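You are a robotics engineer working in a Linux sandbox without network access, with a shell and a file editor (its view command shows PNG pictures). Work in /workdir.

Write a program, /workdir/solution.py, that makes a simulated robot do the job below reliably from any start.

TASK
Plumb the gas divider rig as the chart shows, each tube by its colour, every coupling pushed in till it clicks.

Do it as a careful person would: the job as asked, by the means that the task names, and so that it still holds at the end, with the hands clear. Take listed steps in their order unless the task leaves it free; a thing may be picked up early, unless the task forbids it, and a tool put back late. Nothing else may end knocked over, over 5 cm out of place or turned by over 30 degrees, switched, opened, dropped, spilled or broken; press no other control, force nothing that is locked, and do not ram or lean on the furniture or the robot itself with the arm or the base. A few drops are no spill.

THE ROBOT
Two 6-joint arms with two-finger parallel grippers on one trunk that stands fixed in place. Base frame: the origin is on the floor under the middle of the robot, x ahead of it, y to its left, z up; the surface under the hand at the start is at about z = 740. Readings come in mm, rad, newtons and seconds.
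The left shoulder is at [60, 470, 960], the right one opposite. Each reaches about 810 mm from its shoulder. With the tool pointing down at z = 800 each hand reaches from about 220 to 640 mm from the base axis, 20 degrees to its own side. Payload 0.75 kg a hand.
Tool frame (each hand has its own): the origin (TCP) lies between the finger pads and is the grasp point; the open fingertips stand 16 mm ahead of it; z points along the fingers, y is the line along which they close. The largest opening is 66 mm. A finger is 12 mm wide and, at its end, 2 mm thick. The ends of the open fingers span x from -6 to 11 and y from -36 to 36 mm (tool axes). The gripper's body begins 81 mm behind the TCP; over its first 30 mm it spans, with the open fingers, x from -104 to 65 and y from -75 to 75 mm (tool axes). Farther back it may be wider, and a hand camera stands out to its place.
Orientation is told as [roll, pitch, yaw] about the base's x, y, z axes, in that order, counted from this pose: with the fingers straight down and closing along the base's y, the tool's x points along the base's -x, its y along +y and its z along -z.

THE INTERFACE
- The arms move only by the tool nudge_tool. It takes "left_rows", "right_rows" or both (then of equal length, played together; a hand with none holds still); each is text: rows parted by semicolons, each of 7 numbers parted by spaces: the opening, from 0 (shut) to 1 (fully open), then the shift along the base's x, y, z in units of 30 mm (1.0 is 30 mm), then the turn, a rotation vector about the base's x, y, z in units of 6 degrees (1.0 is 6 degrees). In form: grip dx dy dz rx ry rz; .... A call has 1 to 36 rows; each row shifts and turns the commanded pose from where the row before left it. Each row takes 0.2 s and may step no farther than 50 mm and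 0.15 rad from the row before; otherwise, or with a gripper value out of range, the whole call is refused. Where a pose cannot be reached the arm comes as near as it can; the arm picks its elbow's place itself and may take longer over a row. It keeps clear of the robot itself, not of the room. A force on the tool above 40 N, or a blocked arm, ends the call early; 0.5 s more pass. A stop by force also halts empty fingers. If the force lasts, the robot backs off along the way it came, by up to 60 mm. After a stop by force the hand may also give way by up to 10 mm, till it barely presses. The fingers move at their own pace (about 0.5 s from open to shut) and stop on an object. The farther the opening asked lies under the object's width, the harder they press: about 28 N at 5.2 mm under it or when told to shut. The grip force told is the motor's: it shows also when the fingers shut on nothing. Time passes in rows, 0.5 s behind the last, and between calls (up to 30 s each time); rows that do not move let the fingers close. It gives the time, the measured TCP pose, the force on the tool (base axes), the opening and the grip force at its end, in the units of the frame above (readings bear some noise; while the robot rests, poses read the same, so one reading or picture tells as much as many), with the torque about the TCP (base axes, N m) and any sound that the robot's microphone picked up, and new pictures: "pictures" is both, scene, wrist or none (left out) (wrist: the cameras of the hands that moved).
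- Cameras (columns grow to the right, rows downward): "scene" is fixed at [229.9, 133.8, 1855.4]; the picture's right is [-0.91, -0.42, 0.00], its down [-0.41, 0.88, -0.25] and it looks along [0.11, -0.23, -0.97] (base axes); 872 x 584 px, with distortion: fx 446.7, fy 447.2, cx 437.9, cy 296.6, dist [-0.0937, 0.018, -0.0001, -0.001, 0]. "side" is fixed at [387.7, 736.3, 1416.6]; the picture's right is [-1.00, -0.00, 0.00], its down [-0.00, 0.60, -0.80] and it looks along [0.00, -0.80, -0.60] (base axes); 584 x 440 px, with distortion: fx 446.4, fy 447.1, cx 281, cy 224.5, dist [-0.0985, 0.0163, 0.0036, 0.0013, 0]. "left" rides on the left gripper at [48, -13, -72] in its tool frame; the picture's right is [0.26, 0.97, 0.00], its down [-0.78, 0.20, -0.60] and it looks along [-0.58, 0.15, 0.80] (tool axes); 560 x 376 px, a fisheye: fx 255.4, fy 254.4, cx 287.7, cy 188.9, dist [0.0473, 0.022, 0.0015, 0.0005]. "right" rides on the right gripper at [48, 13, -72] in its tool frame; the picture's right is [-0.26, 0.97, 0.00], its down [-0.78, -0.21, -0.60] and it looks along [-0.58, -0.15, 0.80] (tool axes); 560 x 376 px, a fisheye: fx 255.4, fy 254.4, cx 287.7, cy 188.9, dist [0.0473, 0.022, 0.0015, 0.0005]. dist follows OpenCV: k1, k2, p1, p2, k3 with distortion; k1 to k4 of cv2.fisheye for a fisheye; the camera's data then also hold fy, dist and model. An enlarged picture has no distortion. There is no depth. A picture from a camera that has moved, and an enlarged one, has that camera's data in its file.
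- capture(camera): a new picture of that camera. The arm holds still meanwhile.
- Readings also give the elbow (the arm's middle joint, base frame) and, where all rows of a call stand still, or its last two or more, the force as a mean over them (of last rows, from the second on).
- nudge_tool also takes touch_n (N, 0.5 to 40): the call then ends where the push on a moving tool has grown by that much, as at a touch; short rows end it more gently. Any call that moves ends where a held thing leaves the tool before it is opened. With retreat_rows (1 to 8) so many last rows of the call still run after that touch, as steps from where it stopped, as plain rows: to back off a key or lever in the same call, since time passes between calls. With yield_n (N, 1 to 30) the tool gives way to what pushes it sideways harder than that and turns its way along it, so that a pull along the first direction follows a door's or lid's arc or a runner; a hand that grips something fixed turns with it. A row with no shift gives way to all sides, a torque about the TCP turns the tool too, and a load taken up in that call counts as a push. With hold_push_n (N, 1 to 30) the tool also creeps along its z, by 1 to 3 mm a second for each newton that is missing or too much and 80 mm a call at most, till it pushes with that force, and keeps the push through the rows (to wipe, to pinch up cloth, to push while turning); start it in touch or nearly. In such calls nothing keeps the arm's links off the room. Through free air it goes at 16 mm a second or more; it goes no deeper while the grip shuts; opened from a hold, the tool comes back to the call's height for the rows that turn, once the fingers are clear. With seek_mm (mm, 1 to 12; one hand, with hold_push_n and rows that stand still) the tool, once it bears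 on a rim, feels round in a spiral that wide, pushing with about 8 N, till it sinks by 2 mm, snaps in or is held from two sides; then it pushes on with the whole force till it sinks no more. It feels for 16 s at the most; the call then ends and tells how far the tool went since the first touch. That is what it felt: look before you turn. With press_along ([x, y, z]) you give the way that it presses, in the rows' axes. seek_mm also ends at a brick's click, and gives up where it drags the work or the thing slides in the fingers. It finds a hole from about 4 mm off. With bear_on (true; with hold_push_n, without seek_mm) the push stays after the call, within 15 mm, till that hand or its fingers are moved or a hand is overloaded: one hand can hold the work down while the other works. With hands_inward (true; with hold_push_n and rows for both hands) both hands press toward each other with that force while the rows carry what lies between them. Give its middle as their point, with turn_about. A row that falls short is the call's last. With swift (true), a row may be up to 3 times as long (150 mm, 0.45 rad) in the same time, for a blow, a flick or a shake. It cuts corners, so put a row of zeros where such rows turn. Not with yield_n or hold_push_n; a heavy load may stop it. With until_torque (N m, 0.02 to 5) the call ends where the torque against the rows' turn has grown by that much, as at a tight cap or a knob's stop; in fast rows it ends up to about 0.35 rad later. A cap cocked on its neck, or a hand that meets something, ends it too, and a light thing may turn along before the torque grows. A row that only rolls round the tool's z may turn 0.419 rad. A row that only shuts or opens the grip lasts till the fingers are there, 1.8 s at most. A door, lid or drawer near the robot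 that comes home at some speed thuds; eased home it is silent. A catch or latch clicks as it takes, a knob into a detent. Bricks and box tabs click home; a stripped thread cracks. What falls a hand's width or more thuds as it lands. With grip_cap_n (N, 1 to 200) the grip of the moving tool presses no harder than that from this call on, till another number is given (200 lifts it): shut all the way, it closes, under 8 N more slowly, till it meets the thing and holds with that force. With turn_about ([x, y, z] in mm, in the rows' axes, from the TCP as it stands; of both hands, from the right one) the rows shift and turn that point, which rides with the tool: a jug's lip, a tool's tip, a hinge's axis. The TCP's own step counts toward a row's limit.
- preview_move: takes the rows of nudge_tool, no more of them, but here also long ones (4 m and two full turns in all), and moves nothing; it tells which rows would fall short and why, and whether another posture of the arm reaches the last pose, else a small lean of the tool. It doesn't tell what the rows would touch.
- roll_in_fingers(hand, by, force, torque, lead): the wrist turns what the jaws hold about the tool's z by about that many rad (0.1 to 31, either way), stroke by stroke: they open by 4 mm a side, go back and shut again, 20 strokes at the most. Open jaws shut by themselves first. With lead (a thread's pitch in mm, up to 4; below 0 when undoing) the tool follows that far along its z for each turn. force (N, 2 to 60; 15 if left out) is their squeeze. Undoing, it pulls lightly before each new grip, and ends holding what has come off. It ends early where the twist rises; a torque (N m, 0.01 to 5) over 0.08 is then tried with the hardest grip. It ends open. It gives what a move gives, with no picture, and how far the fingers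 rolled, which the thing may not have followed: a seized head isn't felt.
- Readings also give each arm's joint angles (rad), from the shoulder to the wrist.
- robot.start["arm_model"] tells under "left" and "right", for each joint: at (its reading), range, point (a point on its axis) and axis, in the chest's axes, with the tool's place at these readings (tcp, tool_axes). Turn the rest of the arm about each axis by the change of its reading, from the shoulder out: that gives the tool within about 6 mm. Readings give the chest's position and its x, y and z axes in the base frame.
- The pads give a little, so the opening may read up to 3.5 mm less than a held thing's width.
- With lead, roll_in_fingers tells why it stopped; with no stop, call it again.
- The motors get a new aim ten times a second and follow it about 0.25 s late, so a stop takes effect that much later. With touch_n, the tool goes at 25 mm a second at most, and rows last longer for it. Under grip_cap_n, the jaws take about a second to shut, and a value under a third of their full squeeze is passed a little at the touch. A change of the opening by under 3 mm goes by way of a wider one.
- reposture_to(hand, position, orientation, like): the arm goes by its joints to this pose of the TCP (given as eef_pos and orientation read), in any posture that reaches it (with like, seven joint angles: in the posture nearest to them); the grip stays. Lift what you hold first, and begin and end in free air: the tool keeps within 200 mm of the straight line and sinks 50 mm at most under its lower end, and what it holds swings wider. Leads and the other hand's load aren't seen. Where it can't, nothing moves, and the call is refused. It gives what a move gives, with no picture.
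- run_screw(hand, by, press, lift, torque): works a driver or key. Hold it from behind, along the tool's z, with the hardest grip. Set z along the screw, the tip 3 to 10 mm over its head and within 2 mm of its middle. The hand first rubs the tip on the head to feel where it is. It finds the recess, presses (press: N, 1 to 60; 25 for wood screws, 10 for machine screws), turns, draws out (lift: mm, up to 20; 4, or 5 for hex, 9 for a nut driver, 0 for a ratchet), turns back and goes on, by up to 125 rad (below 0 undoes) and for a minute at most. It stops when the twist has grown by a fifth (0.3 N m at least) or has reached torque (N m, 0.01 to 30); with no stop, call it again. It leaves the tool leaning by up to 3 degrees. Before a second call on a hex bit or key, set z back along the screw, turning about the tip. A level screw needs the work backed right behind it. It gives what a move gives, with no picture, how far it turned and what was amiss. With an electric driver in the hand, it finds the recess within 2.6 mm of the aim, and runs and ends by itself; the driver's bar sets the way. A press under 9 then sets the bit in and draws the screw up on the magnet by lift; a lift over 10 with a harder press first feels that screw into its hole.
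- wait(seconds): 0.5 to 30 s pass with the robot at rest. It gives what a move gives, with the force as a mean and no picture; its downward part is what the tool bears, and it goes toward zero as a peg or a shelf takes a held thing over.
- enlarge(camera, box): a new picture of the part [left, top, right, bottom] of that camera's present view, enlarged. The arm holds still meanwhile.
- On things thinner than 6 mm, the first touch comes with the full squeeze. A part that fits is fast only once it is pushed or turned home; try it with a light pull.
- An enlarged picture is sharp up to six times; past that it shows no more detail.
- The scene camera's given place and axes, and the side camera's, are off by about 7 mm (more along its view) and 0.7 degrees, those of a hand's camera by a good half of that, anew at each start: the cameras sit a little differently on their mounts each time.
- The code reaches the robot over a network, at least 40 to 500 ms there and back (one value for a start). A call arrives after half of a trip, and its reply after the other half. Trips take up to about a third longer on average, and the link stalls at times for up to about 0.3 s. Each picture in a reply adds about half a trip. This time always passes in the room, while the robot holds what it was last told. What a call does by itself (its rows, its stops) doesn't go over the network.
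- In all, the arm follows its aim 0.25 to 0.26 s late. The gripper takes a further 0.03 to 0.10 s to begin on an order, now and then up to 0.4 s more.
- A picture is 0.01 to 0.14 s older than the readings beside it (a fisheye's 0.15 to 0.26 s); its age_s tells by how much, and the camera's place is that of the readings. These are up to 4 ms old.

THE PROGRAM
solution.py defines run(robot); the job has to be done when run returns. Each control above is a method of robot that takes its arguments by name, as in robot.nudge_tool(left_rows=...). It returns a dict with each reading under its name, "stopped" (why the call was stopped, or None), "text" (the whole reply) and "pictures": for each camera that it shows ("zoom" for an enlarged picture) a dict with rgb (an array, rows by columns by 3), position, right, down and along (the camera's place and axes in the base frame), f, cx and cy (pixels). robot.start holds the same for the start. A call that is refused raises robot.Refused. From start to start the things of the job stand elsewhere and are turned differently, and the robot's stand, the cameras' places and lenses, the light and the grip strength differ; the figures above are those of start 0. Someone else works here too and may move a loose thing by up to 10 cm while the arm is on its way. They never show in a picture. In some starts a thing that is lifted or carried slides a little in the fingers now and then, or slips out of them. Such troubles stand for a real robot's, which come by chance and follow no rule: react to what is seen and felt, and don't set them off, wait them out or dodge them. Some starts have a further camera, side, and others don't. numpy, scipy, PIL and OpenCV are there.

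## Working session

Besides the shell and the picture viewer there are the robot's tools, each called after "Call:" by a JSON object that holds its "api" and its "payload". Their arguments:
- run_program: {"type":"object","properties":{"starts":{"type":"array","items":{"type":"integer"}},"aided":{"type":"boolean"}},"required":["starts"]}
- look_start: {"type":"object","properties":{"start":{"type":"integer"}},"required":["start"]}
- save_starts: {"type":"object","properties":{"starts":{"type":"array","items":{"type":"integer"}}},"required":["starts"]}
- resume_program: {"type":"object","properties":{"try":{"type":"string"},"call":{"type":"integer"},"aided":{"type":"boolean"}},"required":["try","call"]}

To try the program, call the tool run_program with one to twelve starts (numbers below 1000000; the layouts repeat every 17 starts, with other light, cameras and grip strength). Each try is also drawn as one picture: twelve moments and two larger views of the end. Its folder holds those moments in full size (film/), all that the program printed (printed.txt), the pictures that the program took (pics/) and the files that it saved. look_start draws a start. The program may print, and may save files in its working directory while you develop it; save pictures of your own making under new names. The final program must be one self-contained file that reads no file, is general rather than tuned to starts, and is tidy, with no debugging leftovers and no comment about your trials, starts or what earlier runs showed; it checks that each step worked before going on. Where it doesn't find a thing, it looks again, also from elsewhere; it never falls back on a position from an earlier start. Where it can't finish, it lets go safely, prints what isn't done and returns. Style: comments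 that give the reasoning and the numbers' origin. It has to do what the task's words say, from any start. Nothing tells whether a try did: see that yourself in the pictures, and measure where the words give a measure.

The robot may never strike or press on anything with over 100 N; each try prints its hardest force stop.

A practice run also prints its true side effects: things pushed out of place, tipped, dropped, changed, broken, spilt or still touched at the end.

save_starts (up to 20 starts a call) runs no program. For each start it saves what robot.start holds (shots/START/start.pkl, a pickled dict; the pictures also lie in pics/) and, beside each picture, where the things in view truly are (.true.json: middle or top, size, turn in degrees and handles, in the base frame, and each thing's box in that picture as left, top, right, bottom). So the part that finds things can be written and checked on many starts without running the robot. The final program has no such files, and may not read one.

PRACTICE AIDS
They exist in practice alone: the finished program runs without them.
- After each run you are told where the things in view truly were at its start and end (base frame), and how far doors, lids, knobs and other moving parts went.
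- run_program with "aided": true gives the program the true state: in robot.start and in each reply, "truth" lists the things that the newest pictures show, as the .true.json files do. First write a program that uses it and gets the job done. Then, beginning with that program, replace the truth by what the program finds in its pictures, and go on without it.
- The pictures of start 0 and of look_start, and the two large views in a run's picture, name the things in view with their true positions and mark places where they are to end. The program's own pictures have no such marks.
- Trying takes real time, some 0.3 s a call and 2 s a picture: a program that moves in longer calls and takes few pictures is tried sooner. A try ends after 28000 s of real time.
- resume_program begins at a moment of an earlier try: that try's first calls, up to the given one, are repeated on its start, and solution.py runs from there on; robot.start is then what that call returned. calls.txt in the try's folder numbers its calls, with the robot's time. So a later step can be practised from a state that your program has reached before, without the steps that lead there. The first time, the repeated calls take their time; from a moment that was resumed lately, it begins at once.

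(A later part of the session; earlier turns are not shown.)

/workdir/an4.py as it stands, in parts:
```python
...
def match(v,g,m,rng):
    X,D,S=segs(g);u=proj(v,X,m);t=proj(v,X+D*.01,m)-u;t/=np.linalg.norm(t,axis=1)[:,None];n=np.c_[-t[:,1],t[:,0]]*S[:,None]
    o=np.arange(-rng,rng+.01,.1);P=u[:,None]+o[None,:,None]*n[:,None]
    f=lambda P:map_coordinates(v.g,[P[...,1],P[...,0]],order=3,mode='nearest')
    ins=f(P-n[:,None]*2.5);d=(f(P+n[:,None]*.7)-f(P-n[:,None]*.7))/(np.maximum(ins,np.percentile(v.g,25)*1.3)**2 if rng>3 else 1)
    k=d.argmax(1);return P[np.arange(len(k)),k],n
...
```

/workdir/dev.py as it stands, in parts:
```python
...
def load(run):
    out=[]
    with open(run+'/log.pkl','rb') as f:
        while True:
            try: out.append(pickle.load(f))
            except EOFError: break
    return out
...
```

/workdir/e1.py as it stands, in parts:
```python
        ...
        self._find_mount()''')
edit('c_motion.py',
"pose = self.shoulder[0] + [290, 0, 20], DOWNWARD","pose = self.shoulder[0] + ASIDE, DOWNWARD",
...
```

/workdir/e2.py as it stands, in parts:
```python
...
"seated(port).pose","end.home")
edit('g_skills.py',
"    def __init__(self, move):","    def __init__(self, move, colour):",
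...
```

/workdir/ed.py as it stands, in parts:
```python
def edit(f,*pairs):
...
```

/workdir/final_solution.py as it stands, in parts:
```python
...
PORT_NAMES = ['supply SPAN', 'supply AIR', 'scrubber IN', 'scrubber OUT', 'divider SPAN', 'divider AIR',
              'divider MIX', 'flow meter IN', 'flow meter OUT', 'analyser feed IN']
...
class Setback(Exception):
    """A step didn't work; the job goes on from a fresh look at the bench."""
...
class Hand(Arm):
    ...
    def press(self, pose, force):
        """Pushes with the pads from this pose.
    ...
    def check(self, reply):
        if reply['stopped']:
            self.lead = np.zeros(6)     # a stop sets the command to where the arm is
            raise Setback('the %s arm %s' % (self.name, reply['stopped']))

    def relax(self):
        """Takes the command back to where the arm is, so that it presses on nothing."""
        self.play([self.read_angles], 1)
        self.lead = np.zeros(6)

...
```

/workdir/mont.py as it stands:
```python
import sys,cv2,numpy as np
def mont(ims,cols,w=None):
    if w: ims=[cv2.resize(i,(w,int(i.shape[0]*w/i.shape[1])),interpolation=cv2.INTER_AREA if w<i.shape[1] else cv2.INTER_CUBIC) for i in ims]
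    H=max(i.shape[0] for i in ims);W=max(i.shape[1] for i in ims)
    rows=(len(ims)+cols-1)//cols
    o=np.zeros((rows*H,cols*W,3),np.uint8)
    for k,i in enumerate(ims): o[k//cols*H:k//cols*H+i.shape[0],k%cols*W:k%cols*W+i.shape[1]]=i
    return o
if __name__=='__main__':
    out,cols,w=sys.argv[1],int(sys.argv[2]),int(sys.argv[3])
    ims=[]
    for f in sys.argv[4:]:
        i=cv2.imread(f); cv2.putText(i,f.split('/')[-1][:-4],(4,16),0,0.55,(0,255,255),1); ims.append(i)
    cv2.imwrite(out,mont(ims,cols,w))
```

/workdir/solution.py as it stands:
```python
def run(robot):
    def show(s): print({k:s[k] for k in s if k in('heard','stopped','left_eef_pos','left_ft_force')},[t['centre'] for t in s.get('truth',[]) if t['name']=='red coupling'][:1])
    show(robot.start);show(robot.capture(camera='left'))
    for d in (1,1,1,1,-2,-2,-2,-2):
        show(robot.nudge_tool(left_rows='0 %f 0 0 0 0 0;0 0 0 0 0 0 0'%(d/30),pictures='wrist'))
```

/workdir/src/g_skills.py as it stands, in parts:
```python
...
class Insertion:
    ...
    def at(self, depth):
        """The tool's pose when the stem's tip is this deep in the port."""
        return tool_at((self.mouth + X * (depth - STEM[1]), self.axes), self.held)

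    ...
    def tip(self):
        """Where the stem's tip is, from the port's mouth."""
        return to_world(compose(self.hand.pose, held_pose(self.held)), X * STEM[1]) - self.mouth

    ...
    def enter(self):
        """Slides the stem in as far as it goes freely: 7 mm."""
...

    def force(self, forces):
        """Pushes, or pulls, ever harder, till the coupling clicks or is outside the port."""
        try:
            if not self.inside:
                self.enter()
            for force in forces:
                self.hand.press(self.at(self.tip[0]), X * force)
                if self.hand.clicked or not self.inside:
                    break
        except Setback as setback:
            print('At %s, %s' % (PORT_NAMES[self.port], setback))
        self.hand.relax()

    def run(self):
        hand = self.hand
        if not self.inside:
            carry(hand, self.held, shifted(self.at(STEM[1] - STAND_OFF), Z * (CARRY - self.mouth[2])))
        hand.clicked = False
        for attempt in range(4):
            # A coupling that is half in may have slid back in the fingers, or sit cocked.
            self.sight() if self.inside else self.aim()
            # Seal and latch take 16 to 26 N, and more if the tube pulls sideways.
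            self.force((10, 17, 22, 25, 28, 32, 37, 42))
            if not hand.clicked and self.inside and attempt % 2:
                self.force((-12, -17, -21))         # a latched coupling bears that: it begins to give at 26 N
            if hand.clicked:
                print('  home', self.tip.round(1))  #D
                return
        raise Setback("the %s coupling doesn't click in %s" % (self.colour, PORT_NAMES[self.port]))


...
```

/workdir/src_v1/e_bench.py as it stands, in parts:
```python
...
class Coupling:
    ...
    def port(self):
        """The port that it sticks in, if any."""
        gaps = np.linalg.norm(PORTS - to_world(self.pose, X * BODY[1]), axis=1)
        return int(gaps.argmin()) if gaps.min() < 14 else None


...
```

```bash
cd /workdir && cp final_solution.py solution.py; ls runs/024_start68; grep -l -r -E '\[(551|501)\.0, [-0-9.]*, 7(79|80)' runs/02[0245]*/*.txt runs/02[0245]*/*.json 2>/dev/null; python3 - <<'E'
import glob,re,numpy as np,collections
D=collections.defaultdict(list)
for run in sorted(glob.glob('/workdir/runs/02[0245]_*')):
    for l in open(run+'/dbg.txt'):
        m=re.match(r'\s+\d+ press ([-0-9.]+) \[(.*?)\] \[.*?\] F \[(.*?)\](.*)',l)
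        if m and 'snap' in m[4]:
            D[float(m[1])].append((float(m[2].split()[0]),np.linalg.norm(np.array(m[3].split(),float)),'stopped' in m[4]))
for k in sorted(D):
    a=np.array(D[k]);b=a[a[:,2]==0]
    print(k,len(a),'stops',int(a[:,2].sum()),len(b) and ('advance',np.percentile(b[:,0],[0,10,50,90]).round(1),'F',np.percentile(b[:,1],[0,10,50,90,100]).round()))
E
```

```text
cal.pkl
calls.txt
dbg.txt
film
film.png
knot034.png
knot037.png
knot229.png
knot250.png
log.pkl
map032.png
map063.png
map090.png
map116.png
map142.png
map170.png
map200.png
map226.png
map247.png
map276.png
map303.png
map333.png
pics
printed.txt
solution.py
17.0 8 stops 0 ('advance', array([1.7, 2.1, 3.4, 4. ]), 'F', array([21., 22., 28., 33., 35.]))
22.0 172 stops 3 ('advance', array([1.5, 2.7, 3.4, 4.2]), 'F', array([14., 23., 27., 32., 40.]))
25.0 208 stops 13 ('advance', array([1.4, 1.8, 2.7, 3.6]), 'F', array([20., 24., 30., 36., 40.]))
28.0 53 stops 3 ('advance', array([0.9, 1.7, 2.4, 2.9]), 'F', array([21., 23., 29., 37., 38.]))
32.0 14 stops 1 ('advance', array([1.4, 1.5, 2.2, 3.1]), 'F', array([21., 25., 31., 36., 38.]))
37.0 2 stops 0 ('advance', array([3.4, 3.4, 3.4, 3.5]), 'F', array([25., 26., 32., 37., 38.]))
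42.0 1 stops 1 0
```

```bash
cd /workdir && cp final_solution.py final_026.py && python3 - <<'E'
from ed import edit
edit('g_skills.py',('    def force(self, forces):','    def run(self):'),'''    def force(self, forces):
        """Pushes, or pulls, ever harder, till the coupling clicks or is outside the port."""
        hand = self.hand
        try:
            if not self.inside:
                self.enter()
            for force in forces:
                pose = self.at(self.tip[0])
                hand.press(pose, X * force)
                if hand.clicked:
                    # The click comes 1.5 mm before the body meets the panel.  The rest of the way takes up to 10 N
                    # more, which it gets as far as the robot's force stop at 40 N allows.
                    hand.press(pose, X * (force + np.clip(36 - np.linalg.norm(hand.force), 0, 10)))
                if hand.clicked or not self.inside:
                    break
        except Setback as setback:
            print('At %s, %s' % (PORT_NAMES[self.port], setback))
        hand.relax()

''')
edit('c_motion.py',"""raise Setback('the %s arm %s' % (self.name, reply['stopped']))""","""raise Setback('the %s arm %s' % (self.name, reply['stopped'].split(';')[0]))""")
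E
./build.sh; python3 final.py; cp final_solution.py solution.py; python3 -c "
from dev import load
print({type(r.get('stopped')) for *_,r in load('runs/025_start94')})"
```

```text
never read: ['_']
undefined: set()
1906 lines
{<class 'str'>, <class 'NoneType'>}
```

Call:
{"api": "run_program", "payload": {"starts": [108,109,110,111,112,113,114,115,116]}}

```text
start 108: the program ran to its end; ended at 798 s after 441 calls; force stops 1, the hardest at 40 N; side effects: none; picture: runs/029_start108/film.png
truly, at the start (base frame, mm): yellow tube middle [340.0, 7.0, 744.0]; yellow coupling middle [439.0, 106.0, 747.0], turned -61.0 degrees; yellow coupling middle [476.0, 35.0, 747.0], turned -65.0 degrees; red tube middle [374.0, 275.0, 743.0]; red coupling middle [514.0, 279.0, 747.0], turned -105.0 degrees; red coupling middle [493.0, 201.0, 747.0], turned -105.0 degrees; blue tube middle [321.0, -98.0, 744.0]; blue coupling middle [457.0, -67.0, 747.0], turned -93.0 degrees; blue coupling middle [453.0, -148.0, 747.0], turned -95.0 degrees; green tube middle [267.0, -364.0, 743.0]; green coupling middle [389.0, -298.0, 747.0], turned -80.0 degrees; green coupling middle [406.0, -374.0, 747.0], turned -78.0 degrees; purple tube middle [374.0, -232.0, 743.0]; purple coupling middle [513.0, -234.0, 747.0], turned -107.0 degrees; purple coupling middle [490.0, -310.0, 747.0], turned -108.0 degrees
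truly, at the end (base frame, mm): yellow tube middle [422.0, 149.0, 756.0]; yellow coupling middle [553.0, 208.0, 780.0], turned -90.0 degrees; yellow coupling middle [553.0, 98.0, 780.0], turned -91.0 degrees; red tube middle [451.0, 111.0, 761.0]; red coupling middle [553.0, 282.0, 780.0], turned -90.0 degrees; red coupling middle [553.0, -62.0, 780.0], turned -90.0 degrees; blue tube middle [423.0, -54.0, 756.0]; blue coupling middle [553.0, 32.0, 780.0], turned -91.0 degrees; blue coupling middle [553.0, -130.0, 780.0], turned -90.0 degrees; green tube middle [423.0, -263.0, 756.0]; green coupling middle [553.0, -198.0, 780.0], turned -90.0 degrees; green coupling middle [553.0, -292.0, 780.0], turned -89.0 degrees; purple tube middle [421.0, -420.0, 756.0]; purple coupling middle [553.0, -358.0, 780.0], turned -89.0 degrees; purple coupling middle [553.0, -470.0, 780.0], turned -90.0 degrees; bridge tube middle [358.0, 780.0, 773.0], turned -90.0 degrees
The chart has red from supply SPAN to divider SPAN.
The chart has yellow from supply AIR to scrubber IN.
The chart has green from divider MIX to flow meter IN.
The chart has blue from scrubber OUT to divider AIR.
The chart has purple from flow meter OUT to analyser feed IN.
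The yellow tube has clicked into supply AIR.
The yellow tube has clicked into scrubber IN.
The blue tube has clicked into divider AIR.
The blue tube has clicked into scrubber OUT.
The red tube has clicked into supply SPAN.
The red tube has clicked into divider SPAN.
At divider MIX, the right arm stopped in row 3 (right hand): the force on the tool passed its limit at 40 N (the readings are from after the stop)
The green tube has clicked into divider MIX.
The green tube has clicked into flow meter IN.
The purple tube has clicked into analyser feed IN.
The purple tube has clicked into flow meter OUT.
The rig is plumbed as the chart shows.

start 109: the program ran to its end; ended at 876 s after 421 calls; force stops 2, the hardest at 40 N; side effects: none; picture: runs/029_start109/film.png
truly, at the start (base frame, mm): yellow tube middle [381.0, 15.0, 743.0]; yellow coupling middle [480.0, 114.0, 747.0], turned -62.0 degrees; yellow coupling middle [518.0, 43.0, 747.0], turned -62.0 degrees; red tube middle [308.0, 143.0, 743.0]; red coupling middle [406.0, 243.0, 747.0], turned -61.0 degrees; red coupling middle [445.0, 173.0, 747.0], turned -61.0 degrees; blue tube middle [386.0, -154.0, 743.0]; blue coupling middle [471.0, -44.0, 747.0], turned -54.0 degrees; blue coupling middle [518.0, -108.0, 747.0], turned -54.0 degrees; green tube middle [302.0, -458.0, 743.0]; green coupling middle [391.0, -349.0, 747.0], turned -57.0 degrees; green coupling middle [436.0, -417.0, 747.0], turned -56.0 degrees; purple tube middle [367.0, -315.0, 743.0]; purple coupling middle [498.0, -268.0, 747.0], turned -87.0 degrees; purple coupling middle [503.0, -347.0, 747.0], turned -87.0 degrees
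truly, at the end (base frame, mm): yellow tube middle [422.0, 149.0, 756.0]; yellow coupling middle [553.0, 208.0, 780.0], turned -90.0 degrees; yellow coupling middle [553.0, 98.0, 780.0], turned -90.0 degrees; red tube middle [450.0, 111.0, 762.0]; red coupling middle [553.0, 282.0, 780.0], turned -90.0 degrees; red coupling middle [553.0, -62.0, 780.0], turned -90.0 degrees; blue tube middle [422.0, -52.0, 757.0]; blue coupling middle [553.0, 32.0, 780.0], turned -90.0 degrees; blue coupling middle [552.0, -130.0, 780.0], turned -91.0 degrees; green tube middle [421.0, -239.0, 758.0]; green coupling middle [553.0, -198.0, 780.0], turned -90.0 degrees; green coupling middle [553.0, -292.0, 780.0], turned -90.0 degrees; purple tube middle [422.0, -424.0, 758.0]; purple coupling middle [553.0, -358.0, 780.0], turned -90.0 degrees; purple coupling middle [553.0, -470.0, 780.0], turned -90.0 degrees; bridge tube middle [358.0, 780.0, 773.0], turned -90.0 degrees
The chart has red from supply SPAN to divider SPAN.
The chart has yellow from supply AIR to scrubber IN.
The chart has green from divider MIX to flow meter IN.
The chart has blue from scrubber OUT to divider AIR.
The chart has purple from flow meter OUT to analyser feed IN.
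The green tube has clicked into divider MIX.
The red tube has clicked into supply SPAN.
The blue tube has clicked into divider AIR.
The purple tube has clicked into analyser feed IN.
The green tube has clicked into flow meter IN.
The purple tube has clicked into flow meter OUT.
The yellow tube has clicked into supply AIR.
The yellow tube has clicked into scrubber IN.
At scrubber OUT, the right arm stopped in row 3 (right hand): the force on the tool passed its limit at 40 N (the readings are from after the stop)
The blue tube has clicked into scrubber OUT.
At divider SPAN, the right arm stopped in row 3 (right hand): the force on the tool passed its limit at 40 N (the readings are from after the stop)
The red tube has clicked into divider SPAN.
The rig is plumbed as the chart shows.

start 110: the program ran to its end; ended at 1014 s after 496 calls; force stops 3, the hardest at 40 N; side effects: none; picture: runs/029_start110/film.png
truly, at the start (base frame, mm): yellow tube middle [384.0, -30.0, 743.0]; yellow coupling middle [524.0, -18.0, 747.0], turned -102.0 degrees; yellow coupling middle [507.0, -97.0, 747.0], turned -102.0 degrees; red tube middle [373.0, 275.0, 743.0]; red coupling middle [510.0, 245.0, 747.0], turned -119.0 degrees; red coupling middle [471.0, 175.0, 747.0], turned -119.0 degrees; blue tube middle [300.0, -168.0, 743.0]; blue coupling middle [428.0, -111.0, 747.0], turned -83.0 degrees; blue coupling middle [438.0, -191.0, 747.0], turned -83.0 degrees; green tube middle [270.0, -430.0, 743.0]; green coupling middle [409.0, -411.0, 747.0], turned -99.0 degrees; green coupling middle [396.0, -490.0, 747.0], turned -99.0 degrees; purple tube middle [403.0, -314.0, 743.0]; purple coupling middle [538.0, -278.0, 747.0], turned -92.0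 degrees; purple coupling middle [536.0, -358.0, 747.0], turned -92.0 degrees
truly, at the end (base frame, mm): yellow tube middle [422.0, 145.0, 756.0]; yellow coupling middle [553.0, 208.0, 780.0], turned -90.0 degrees; yellow coupling middle [553.0, 98.0, 780.0], turned -90.0 degrees; red tube middle [450.0, 111.0, 762.0]; red coupling middle [553.0, 282.0, 780.0], turned -90.0 degrees; red coupling middle [553.0, -62.0, 780.0], turned -90.0 degrees; blue tube middle [423.0, -46.0, 757.0]; blue coupling middle [553.0, 32.0, 780.0], turned -90.0 degrees; blue coupling middle [553.0, -130.0, 780.0], turned -90.0 degrees; green tube middle [422.0, -236.0, 758.0]; green coupling middle [553.0, -198.0, 780.0], turned -89.0 degrees; green coupling middle [553.0, -292.0, 780.0], turned -90.0 degrees; purple tube middle [421.0, -414.0, 764.0]; purple coupling middle [553.0, -358.0, 780.0], turned -87.0 degrees; purple coupling middle [553.0, -470.0, 780.0], turned -90.0 degrees; peg board middle [428.0, 780.0, 750.0], turned -90.0 degrees
The chart has red from supply SPAN to divider SPAN.
The chart has yellow from supply AIR to scrubber IN.
The chart has green from divider MIX to flow meter IN.
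The chart has blue from scrubber OUT to divider AIR.
The chart has purple from flow meter OUT to analyser feed IN.
The red tube has clicked into supply SPAN.
The purple tube has clicked into analyser feed IN.
Setback: no clear way for the right arm
The yellow tube has clicked into supply AIR.
The yellow tube has clicked into scrubber IN.
At scrubber OUT, the right arm stopped in row 3 (right hand): the force on the tool passed its limit at 40 N (the readings are from after the stop)
The blue tube has clicked into scrubber OUT.
The blue tube has clicked into divider AIR.
The green tube has clicked into divider MIX.
The green tube has clicked into flow meter IN.
At flow meter OUT, the right arm stopped in row 3 (right hand): the force on the tool passed its limit at 40 N (the readings are from after the stop)
At flow meter OUT, the right arm stopped in row 3 (right hand): the force on the tool passed its limit at 40 N (the readings are from after the stop)
The purple tube has clicked into flow meter OUT.
The red tube has clicked into divider SPAN.
The rig is plumbed as the chart shows.

start 111: the program ran to its end; ended at 803 s after 429 calls; force stops 3, the hardest at 40 N; side effects: none; picture: runs/029_start111/film.png
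truly, at the start (base frame, mm): yellow tube middle [343.0, 51.0, 743.0]; yellow coupling middle [482.0, 69.0, 747.0], turned -99.0 degrees; yellow coupling middle [469.0, -10.0, 747.0], turned -99.0 degrees; red tube middle [324.0, 239.0, 743.0]; red coupling middle [464.0, 249.0, 747.0], turned -103.0 degrees; red coupling middle [446.0, 171.0, 747.0], turned -103.0 degrees; blue tube middle [360.0, -142.0, 744.0]; blue coupling middle [498.0, -117.0, 747.0], turned -96.0 degrees; blue coupling middle [489.0, -197.0, 747.0], turned -96.0 degrees; green tube middle [362.0, -468.0, 743.0]; green coupling middle [462.0, -370.0, 747.0], turned -62.0 degrees; green coupling middle [499.0, -441.0, 747.0], turned -62.0 degrees; purple tube middle [387.0, -201.0, 743.0]; purple coupling middle [521.0, -164.0, 747.0], turned -91.0 degrees; purple coupling middle [520.0, -244.0, 747.0], turned -91.0 degrees
truly, at the end (base frame, mm): yellow tube middle [424.0, 132.0, 757.0]; yellow coupling middle [553.0, 208.0, 780.0], turned -90.0 degrees; yellow coupling middle [553.0, 98.0, 780.0], turned -90.0 degrees; red tube middle [451.0, 109.0, 763.0]; red coupling middle [553.0, 282.0, 780.0], turned -90.0 degrees; red coupling middle [553.0, -62.0, 780.0], turned -89.0 degrees; blue tube middle [429.0, -20.0, 757.0]; blue coupling middle [552.0, 32.0, 780.0], turned -89.0 degrees; blue coupling middle [553.0, -130.0, 780.0], turned -90.0 degrees; green tube middle [422.0, -261.0, 760.0]; green coupling middle [553.0, -198.0, 780.0], turned -90.0 degrees; green coupling middle [553.0, -292.0, 780.0], turned -91.0 degrees; purple tube middle [425.0, -392.0, 759.0]; purple coupling middle [553.0, -358.0, 780.0], turned -90.0 degrees; purple coupling middle [553.0, -470.0,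 780.0], turned -90.0 degrees; peg board middle [428.0, 780.0, 750.0], turned -90.0 degrees
The chart has red from supply SPAN to divider SPAN.
The chart has yellow from supply AIR to scrubber IN.
The chart has green from divider MIX to flow meter IN.
The chart has blue from scrubber OUT to divider AIR.
The chart has purple from flow meter OUT to analyser feed IN.
The blue tube has clicked into scrubber OUT.
The blue tube has clicked into divider AIR.
At supply SPAN, the left arm stopped in row 3 (left hand): the force on the tool passed its limit at 40 N (the readings are from after the stop)
At supply SPAN, the left arm stopped in row 3 (left hand): the force on the tool passed its limit at 40 N (the readings are from after the stop)
The red tube has clicked into supply SPAN.
The green tube has clicked into divider MIX.
The purple tube has clicked into analyser feed IN.
The purple tube has clicked into flow meter OUT.
At flow meter IN, the right arm stopped in row 3 (right hand): the force on the tool passed its limit at 40 N (the readings are from after the stop)
The green tube has clicked into flow meter IN.
The yellow tube has clicked into supply AIR.
The yellow tube has clicked into scrubber IN.
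The red tube has clicked into divider SPAN.
The rig is plumbed as the chart shows.

start 112: the program ran to its end; ended at 950 s after 516 calls; force stops 5, the hardest at 40 N; side effects: none; picture: runs/029_start112/film.png
truly, at the start (base frame, mm): yellow tube middle [342.0, 145.0, 744.0]; yellow coupling middle [481.0, 141.0, 747.0], turned -106.0 degrees; yellow coupling middle [457.0, 64.0, 747.0], turned -109.0 degrees; red tube middle [384.0, 262.0, 744.0]; red coupling middle [496.0, 345.0, 747.0], turned -70.0 degrees; red coupling middle [523.0, 270.0, 747.0], turned -70.0 degrees; blue tube middle [371.0, 32.0, 743.0]; blue coupling middle [516.0, 8.0, 747.0], turned -130.0 degrees; blue coupling middle [465.0, -53.0, 747.0], turned -130.0 degrees; green tube middle [294.0, -255.0, 744.0]; green coupling middle [433.0, -212.0, 747.0], turned -86.0 degrees; green coupling middle [423.0, -310.0, 747.0], turned -97.0 degrees; purple tube middle [401.0, -286.0, 743.0]; purple coupling middle [530.0, -232.0, 747.0], turned -83.0 degrees; purple coupling middle [539.0, -312.0, 747.0], turned -84.0 degrees
truly, at the end (base frame, mm): yellow tube middle [432.0, 162.0, 757.0]; yellow coupling middle [553.0, 258.0, 780.0], turned -90.0 degrees; yellow coupling middle [553.0, 148.0, 780.0], turned -90.0 degrees; red tube middle [474.0, 167.0, 768.0]; red coupling middle [553.0, -11.0, 780.0], turned -92.0 degrees; red coupling middle [553.0, 332.0, 780.0], turned -90.0 degrees; blue tube middle [425.0, -17.0, 756.0]; blue coupling middle [553.0, 82.0, 780.0], turned -90.0 degrees; blue coupling middle [553.0, -80.0, 780.0], turned -90.0 degrees; green tube middle [422.0, -185.0, 757.0]; green coupling middle [553.0, -148.0, 780.0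], turned -90.0 degrees; green coupling middle [553.0, -242.0, 780.0], turned -90.0 degrees; purple tube middle [422.0, -371.0, 757.0]; purple coupling middle [553.0, -308.0, 779.0], turned -89.0 degrees; purple coupling middle [553.0, -420.0, 780.0], turned -90.0 degrees; peg board middle [428.0, 830.0, 750.0], turned -90.0 degrees
The chart has red from supply SPAN to divider SPAN.
The chart has yellow from supply AIR to scrubber IN.
The chart has green from divider MIX to flow meter IN.
The chart has blue from scrubber OUT to divider AIR.
The chart has purple from flow meter OUT to analyser feed IN.
At divider MIX, the right arm stopped in row 3 (right hand): the force on the tool passed its limit at 40 N (the readings are from after the stop)
The green tube has clicked into divider MIX.
At supply SPAN, the left arm stopped in row 3 (left hand): the force on the tool passed its limit at 40 N (the readings are from after the stop)
The red tube has clicked into supply SPAN.
The purple tube has clicked into analyser feed IN.
The purple tube has clicked into flow meter OUT.
At flow meter IN, the right arm stopped in row 3 (right hand): the force on the tool passed its limit at 40 N (the readings are from after the stop)
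The green tube has clicked into flow meter IN.
Setback: the left arm stopped in row 8 (left hand): the held thing left the tool
The yellow tube has clicked into supply AIR.
The yellow tube has clicked into scrubber IN.
The blue tube has clicked into scrubber OUT.
The blue tube has clicked into divider AIR.
Setback: the fingers shut to 17.1 mm on the red coupling
At divider SPAN, the left arm stopped in row 3 (left hand): the force on the tool passed its limit at 40 N (the readings are from after the stop)
At divider SPAN, the left arm stopped in row 3 (left hand): the force on the tool passed its limit at 40 N (the readings are from after the stop)
Setback: the red coupling has slid too far in the fingers
The red coupling has come out of supply SPAN.
The red tube has clicked into supply SPAN.
The red tube has clicked into divider SPAN.
The rig is plumbed as the chart shows.

start 113: the program ran to its end; ended at 939 s after 482 calls; force stops 2, the hardest at 40 N; side effects: none; picture: runs/029_start113/film.png
truly, at the start (base frame, mm): yellow tube middle [381.0, 88.0, 744.0]; yellow coupling middle [521.0, 127.0, 747.0], turned -99.0 degrees; yellow coupling middle [509.0, 48.0, 747.0], turned -99.0 degrees; red tube middle [291.0, 116.0, 743.0]; red coupling middle [428.0, 142.0, 747.0], turned -96.0 degrees; red coupling middle [420.0, 63.0, 747.0], turned -96.0 degrees; blue tube middle [322.0, -147.0, 744.0]; blue coupling middle [446.0, -72.0, 747.0], turned -75.0 degrees; blue coupling middle [456.0, -150.0, 747.0], turned -74.0 degrees; green tube middle [373.0, -391.0, 743.0]; green coupling middle [505.0, -436.0, 747.0], turned -126.0 degrees; green coupling middle [458.0, -501.0, 747.0], turned -126.0 degrees; purple tube middle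 [368.0, -257.0, 744.0]; purple coupling middle [501.0, -280.0, 747.0], turned -124.0 degrees; purple coupling middle [485.0, -316.0, 747.0], turned -99.0 degrees
truly, at the end (base frame, mm): yellow tube middle [448.0, 105.0, 761.0]; yellow coupling middle [553.0, 208.0, 780.0], turned -90.0 degrees; yellow coupling middle [553.0, 98.0, 780.0], turned -91.0 degrees; red tube middle [449.0, 106.0, 766.0]; red coupling middle [553.0, 282.0, 780.0], turned -90.0 degrees; red coupling middle [553.0, -62.0, 779.0], turned -89.0 degrees; blue tube middle [423.0, -57.0, 757.0]; blue coupling middle [553.0, 32.0, 780.0], turned -89.0 degrees; blue coupling middle [553.0, -130.0, 780.0], turned -89.0 degrees; green tube middle [421.0, -244.0, 757.0]; green coupling middle [553.0, -198.0, 780.0], turned -90.0 degrees; green coupling middle [553.0, -292.0, 780.0], turned -90.0 degrees; purple tube middle [423.0, -428.0, 756.0]; purple coupling middle [553.0, -358.0, 779.0], turned -90.0 degrees; purple coupling middle [553.0, -470.0, 780.0], turned -90.0 degrees
The chart has red from supply SPAN to divider SPAN.
The chart has yellow from supply AIR to scrubber IN.
The chart has green from divider MIX to flow meter IN.
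The chart has blue from scrubber OUT to divider AIR.
The chart has purple from flow meter OUT to analyser feed IN.
The blue tube has clicked into scrubber OUT.
The green tube has clicked into divider MIX.
The red tube has clicked into supply SPAN.
The yellow tube has clicked into scrubber IN.
At supply AIR, the left arm stopped in row 3 (left hand): the force on the tool passed its limit at 40 N (the readings are from after the stop)
The yellow tube has clicked into supply AIR.
The purple tube has clicked into analyser feed IN.
The green tube has clicked into flow meter IN.
The purple tube has clicked into flow meter OUT.
The blue tube has clicked into divider AIR.
At divider SPAN, the right arm stopped in row 3 (right hand): the force on the tool passed its limit at 40 N (the readings are from after the stop)
The red tube has clicked into divider SPAN.
The rig is plumbed as the chart shows.

start 114: the program ran to its end; ended at 809 s after 390 calls; force stops 0; side effects: none; picture: runs/029_start114/film.png
truly, at the start (base frame, mm): yellow tube middle [275.0, 174.0, 744.0]; yellow coupling middle [409.0, 140.0, 747.0], turned -120.0 degrees; yellow coupling middle [374.0, 73.0, 747.0], turned -118.0 degrees; red tube middle [289.0, 236.0, 744.0]; red coupling middle [425.0, 273.0, 747.0], turned -92.0 degrees; red coupling middle [421.0, 196.0, 747.0], turned -92.0 degrees; blue tube middle [317.0, -13.0, 744.0]; blue coupling middle [439.0, 72.0, 747.0], turned -88.0 degrees; blue coupling middle [442.0, -8.0, 747.0], turned -88.0 degrees; green tube middle [342.0, -317.0, 743.0]; green coupling middle [482.0, -318.0, 747.0], turned -107.0 degrees; green coupling middle [459.0, -394.0, 747.0], turned -107.0 degrees; purple tube middle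 [290.0, -87.0, 743.0]; purple coupling middle [427.0, -61.0, 747.0], turned -96.0 degrees; purple coupling middle [420.0, -140.0, 747.0], turned -96.0 degrees; tubing chart middle [760.0, -21.0, 931.0], turned -100.0 degrees
truly, at the end (base frame, mm): yellow tube middle [417.0, 143.0, 766.0]; yellow coupling middle [503.0, 257.0, 780.0], turned -88.0 degrees; yellow coupling middle [503.0, 148.0, 780.0], turned -90.0 degrees; red tube middle [414.0, 172.0, 762.0]; red coupling middle [503.0, 332.0, 780.0], turned -90.0 degrees; red coupling middle [503.0, -12.0, 780.0], turned -91.0 degrees; blue tube middle [378.0, -24.0, 756.0]; blue coupling middle [503.0, 82.0, 780.0], turned -90.0 degrees; blue coupling middle [503.0, -80.0, 780.0], turned -89.0 degrees; green tube middle [371.0, -200.0, 758.0]; green coupling middle [503.0, -148.0, 780.0], turned -90.0 degrees; green coupling middle [503.0, -242.0, 780.0], turned -90.0 degrees; purple tube middle [372.0, -370.0, 757.0]; purple coupling middle [503.0, -308.0, 780.0], turned -90.0 degrees; purple coupling middle [503.0, -420.0, 780.0], turned -90.0 degrees; bridge tube middle [448.0, 830.0, 773.0], turned -90.0 degrees
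The chart has red from supply SPAN to divider SPAN.
The chart has yellow from supply AIR to scrubber IN.
The chart has green from divider MIX to flow meter IN.
The chart has blue from scrubber OUT to divider AIR.
The chart has purple from flow meter OUT to analyser feed IN.
Setback: the red coupling has slid too far in the fingers
The yellow tube has clicked into supply AIR.
The yellow tube has clicked into scrubber IN.
The blue tube has clicked into scrubber OUT.
The red tube has clicked into supply SPAN.
The green tube has clicked into divider MIX.
The green tube has clicked into flow meter IN.
The purple tube has clicked into analyser feed IN.
The purple tube has clicked into flow meter OUT.
The blue tube has clicked into divider AIR.
The red tube has clicked into divider SPAN.
The rig is plumbed as the chart shows.

start 115: the program ran to its end; ended at 703 s after 382 calls; force stops 2, the hardest at 40 N; side effects: none; picture: runs/029_start115/film.png
truly, at the start (base frame, mm): yellow tube middle [355.0, 58.0, 745.0]; yellow coupling middle [490.0, 72.0, 747.0], turned -99.0 degrees; yellow coupling middle [478.0, -7.0, 747.0], turned -99.0 degrees; red tube middle [272.0, 73.0, 743.0]; red coupling middle [382.0, 159.0, 747.0], turned -69.0 degrees; red coupling middle [411.0, 84.0, 747.0], turned -69.0 degrees; blue tube middle [375.0, -154.0, 743.0]; blue coupling middle [497.0, -85.0, 747.0], turned -77.0 degrees; blue coupling middle [514.0, -163.0, 747.0], turned -78.0 degrees; green tube middle [375.0, -296.0, 744.0]; green coupling middle [510.0, -330.0, 747.0], turned -120.0 degrees; green coupling middle [469.0, -399.0, 747.0], turned -120.0 degrees; purple tube middle [337.0, -238.0, 744.0]; purple coupling middle [472.0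, -257.0, 747.0], turned -115.0 degrees; purple coupling middle [445.0, -332.0, 747.0], turned -114.0 degrees
truly, at the end (base frame, mm): yellow tube middle [438.0, 131.0, 763.0]; yellow coupling middle [553.0, 208.0, 780.0], turned -90.0 degrees; yellow coupling middle [553.0, 98.0, 780.0], turned -90.0 degrees; red tube middle [451.0, 115.0, 762.0]; red coupling middle [553.0, 282.0, 780.0], turned -90.0 degrees; red coupling middle [553.0, -62.0, 780.0], turned -90.0 degrees; blue tube middle [423.0, -55.0, 757.0]; blue coupling middle [553.0, 32.0, 780.0], turned -88.0 degrees; blue coupling middle [553.0, -130.0, 780.0], turned -90.0 degrees; green tube middle [422.0, -234.0, 757.0]; green coupling middle [553.0, -198.0, 780.0], turned -90.0 degrees; green coupling middle [553.0, -292.0, 779.0], turned -90.0 degrees; purple tube middle [421.0, -421.0, 758.0]; purple coupling middle [553.0, -358.0, 780.0], turned -90.0 degrees; purple coupling middle [553.0, -470.0, 780.0], turned -90.0 degrees
The chart has red from supply SPAN to divider SPAN.
The chart has yellow from supply AIR to scrubber IN.
The chart has green from divider MIX to flow meter IN.
The chart has blue from scrubber OUT to divider AIR.
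The chart has purple from flow meter OUT to analyser feed IN.
The green tube has clicked into divider MIX.
The blue tube has clicked into divider AIR.
At supply SPAN, the left arm stopped in row 3 (left hand): the force on the tool passed its limit at 40 N (the readings are from after the stop)
The red tube has clicked into supply SPAN.
The yellow tube has clicked into supply AIR.
The yellow tube has clicked into scrubber IN.
At analyser feed IN, the right arm stopped in row 3 (right hand): the force on the tool passed its limit at 40 N (the readings are from after the stop)
The purple tube has clicked into analyser feed IN.
The blue tube has clicked into scrubber OUT.
The purple tube has clicked into flow meter OUT.
The green tube has clicked into flow meter IN.
The red tube has clicked into divider SPAN.
The rig is plumbed as the chart shows.

start 116: the program ran to its end; ended at 754 s after 396 calls; force stops 0; side effects: none; picture: runs/029_start116/film.png
truly, at the start (base frame, mm): yellow tube middle [331.0, -68.0, 743.0]; yellow coupling middle [412.0, 47.0, 747.0], turned -52.0 degrees; yellow coupling middle [461.0, -16.0, 747.0], turned -52.0 degrees; red tube middle [331.0, 245.0, 743.0]; red coupling middle [455.0, 309.0, 747.0], turned -79.0 degrees; red coupling middle [470.0, 230.0, 747.0], turned -79.0 degrees; blue tube middle [300.0, -155.0, 746.0]; blue coupling middle [430.0, -99.0, 747.0], turned -81.0 degrees; blue coupling middle [436.0, -178.0, 747.0], turned -87.0 degrees; green tube middle [348.0, -452.0, 743.0]; green coupling middle [454.0, -361.0, 747.0], turned -66.0 degrees; green coupling middle [487.0, -434.0, 747.0], turned -66.0 degrees; purple tube middle [312.0, -233.0, 743.0]; purple coupling middle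 [451.0, -236.0, 747.0], turned -108.0 degrees; purple coupling middle [427.0, -312.0, 747.0], turned -108.0 degrees
truly, at the end (base frame, mm): yellow tube middle [423.0, 141.0, 755.0]; yellow coupling middle [553.0, 208.0, 780.0], turned -90.0 degrees; yellow coupling middle [553.0, 98.0, 780.0], turned -91.0 degrees; red tube middle [450.0, 111.0, 763.0]; red coupling middle [553.0, 282.0, 780.0], turned -90.0 degrees; red coupling middle [552.0, -62.0, 780.0], turned -89.0 degrees; blue tube middle [423.0, -54.0, 757.0]; blue coupling middle [553.0, 32.0, 780.0], turned -89.0 degrees; blue coupling middle [553.0, -130.0, 780.0], turned -90.0 degrees; green tube middle [422.0, -238.0, 758.0]; green coupling middle [553.0, -198.0, 780.0], turned -89.0 degrees; green coupling middle [553.0, -292.0, 780.0], turned -90.0 degrees; purple tube middle [422.0, -423.0, 758.0]; purple coupling middle [553.0, -358.0, 780.0], turned -90.0 degrees; purple coupling middle [553.0, -470.0, 780.0], turned -90.0 degrees; bridge tube middle [358.0, 780.0, 773.0], turned -90.0 degrees
The chart has red from supply SPAN to divider SPAN.
The chart has yellow from supply AIR to scrubber IN.
The chart has green from divider MIX to flow meter IN.
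The chart has blue from scrubber OUT to divider AIR.
The chart has purple from flow meter OUT to analyser feed IN.
The blue tube has clicked into divider AIR.
The purple tube has clicked into analyser feed IN.
The red tube has clicked into supply SPAN.
The green tube has clicked into divider MIX.
The green tube has clicked into flow meter IN.
The purple tube has clicked into flow meter OUT.
The yellow tube has clicked into supply AIR.
The yellow tube has clicked into scrubber IN.
The blue tube has clicked into scrubber OUT.
The red tube has clicked into divider SPAN.
The rig is plumbed as the chart shows.
```

```bash
cd /workdir && md5sum solution.py final_solution.py && wc -l solution.py && ls runs | tail -15 && python3 mont.py v/a.png 3 520 runs/029_*/film/11* ; ls v/a.png
```

```text
78c97d319f0deb0029a56c3d6b9f8823  solution.py
78c97d319f0deb0029a56c3d6b9f8823  final_solution.py
1905 solution.py
026_start96
026_start97
026_start98
026_start99
027_start103
028_start103
029_start108
029_start109
029_start110
029_start111
029_start112
029_start113
029_start114
029_start115
029_start116
v/a.png
```

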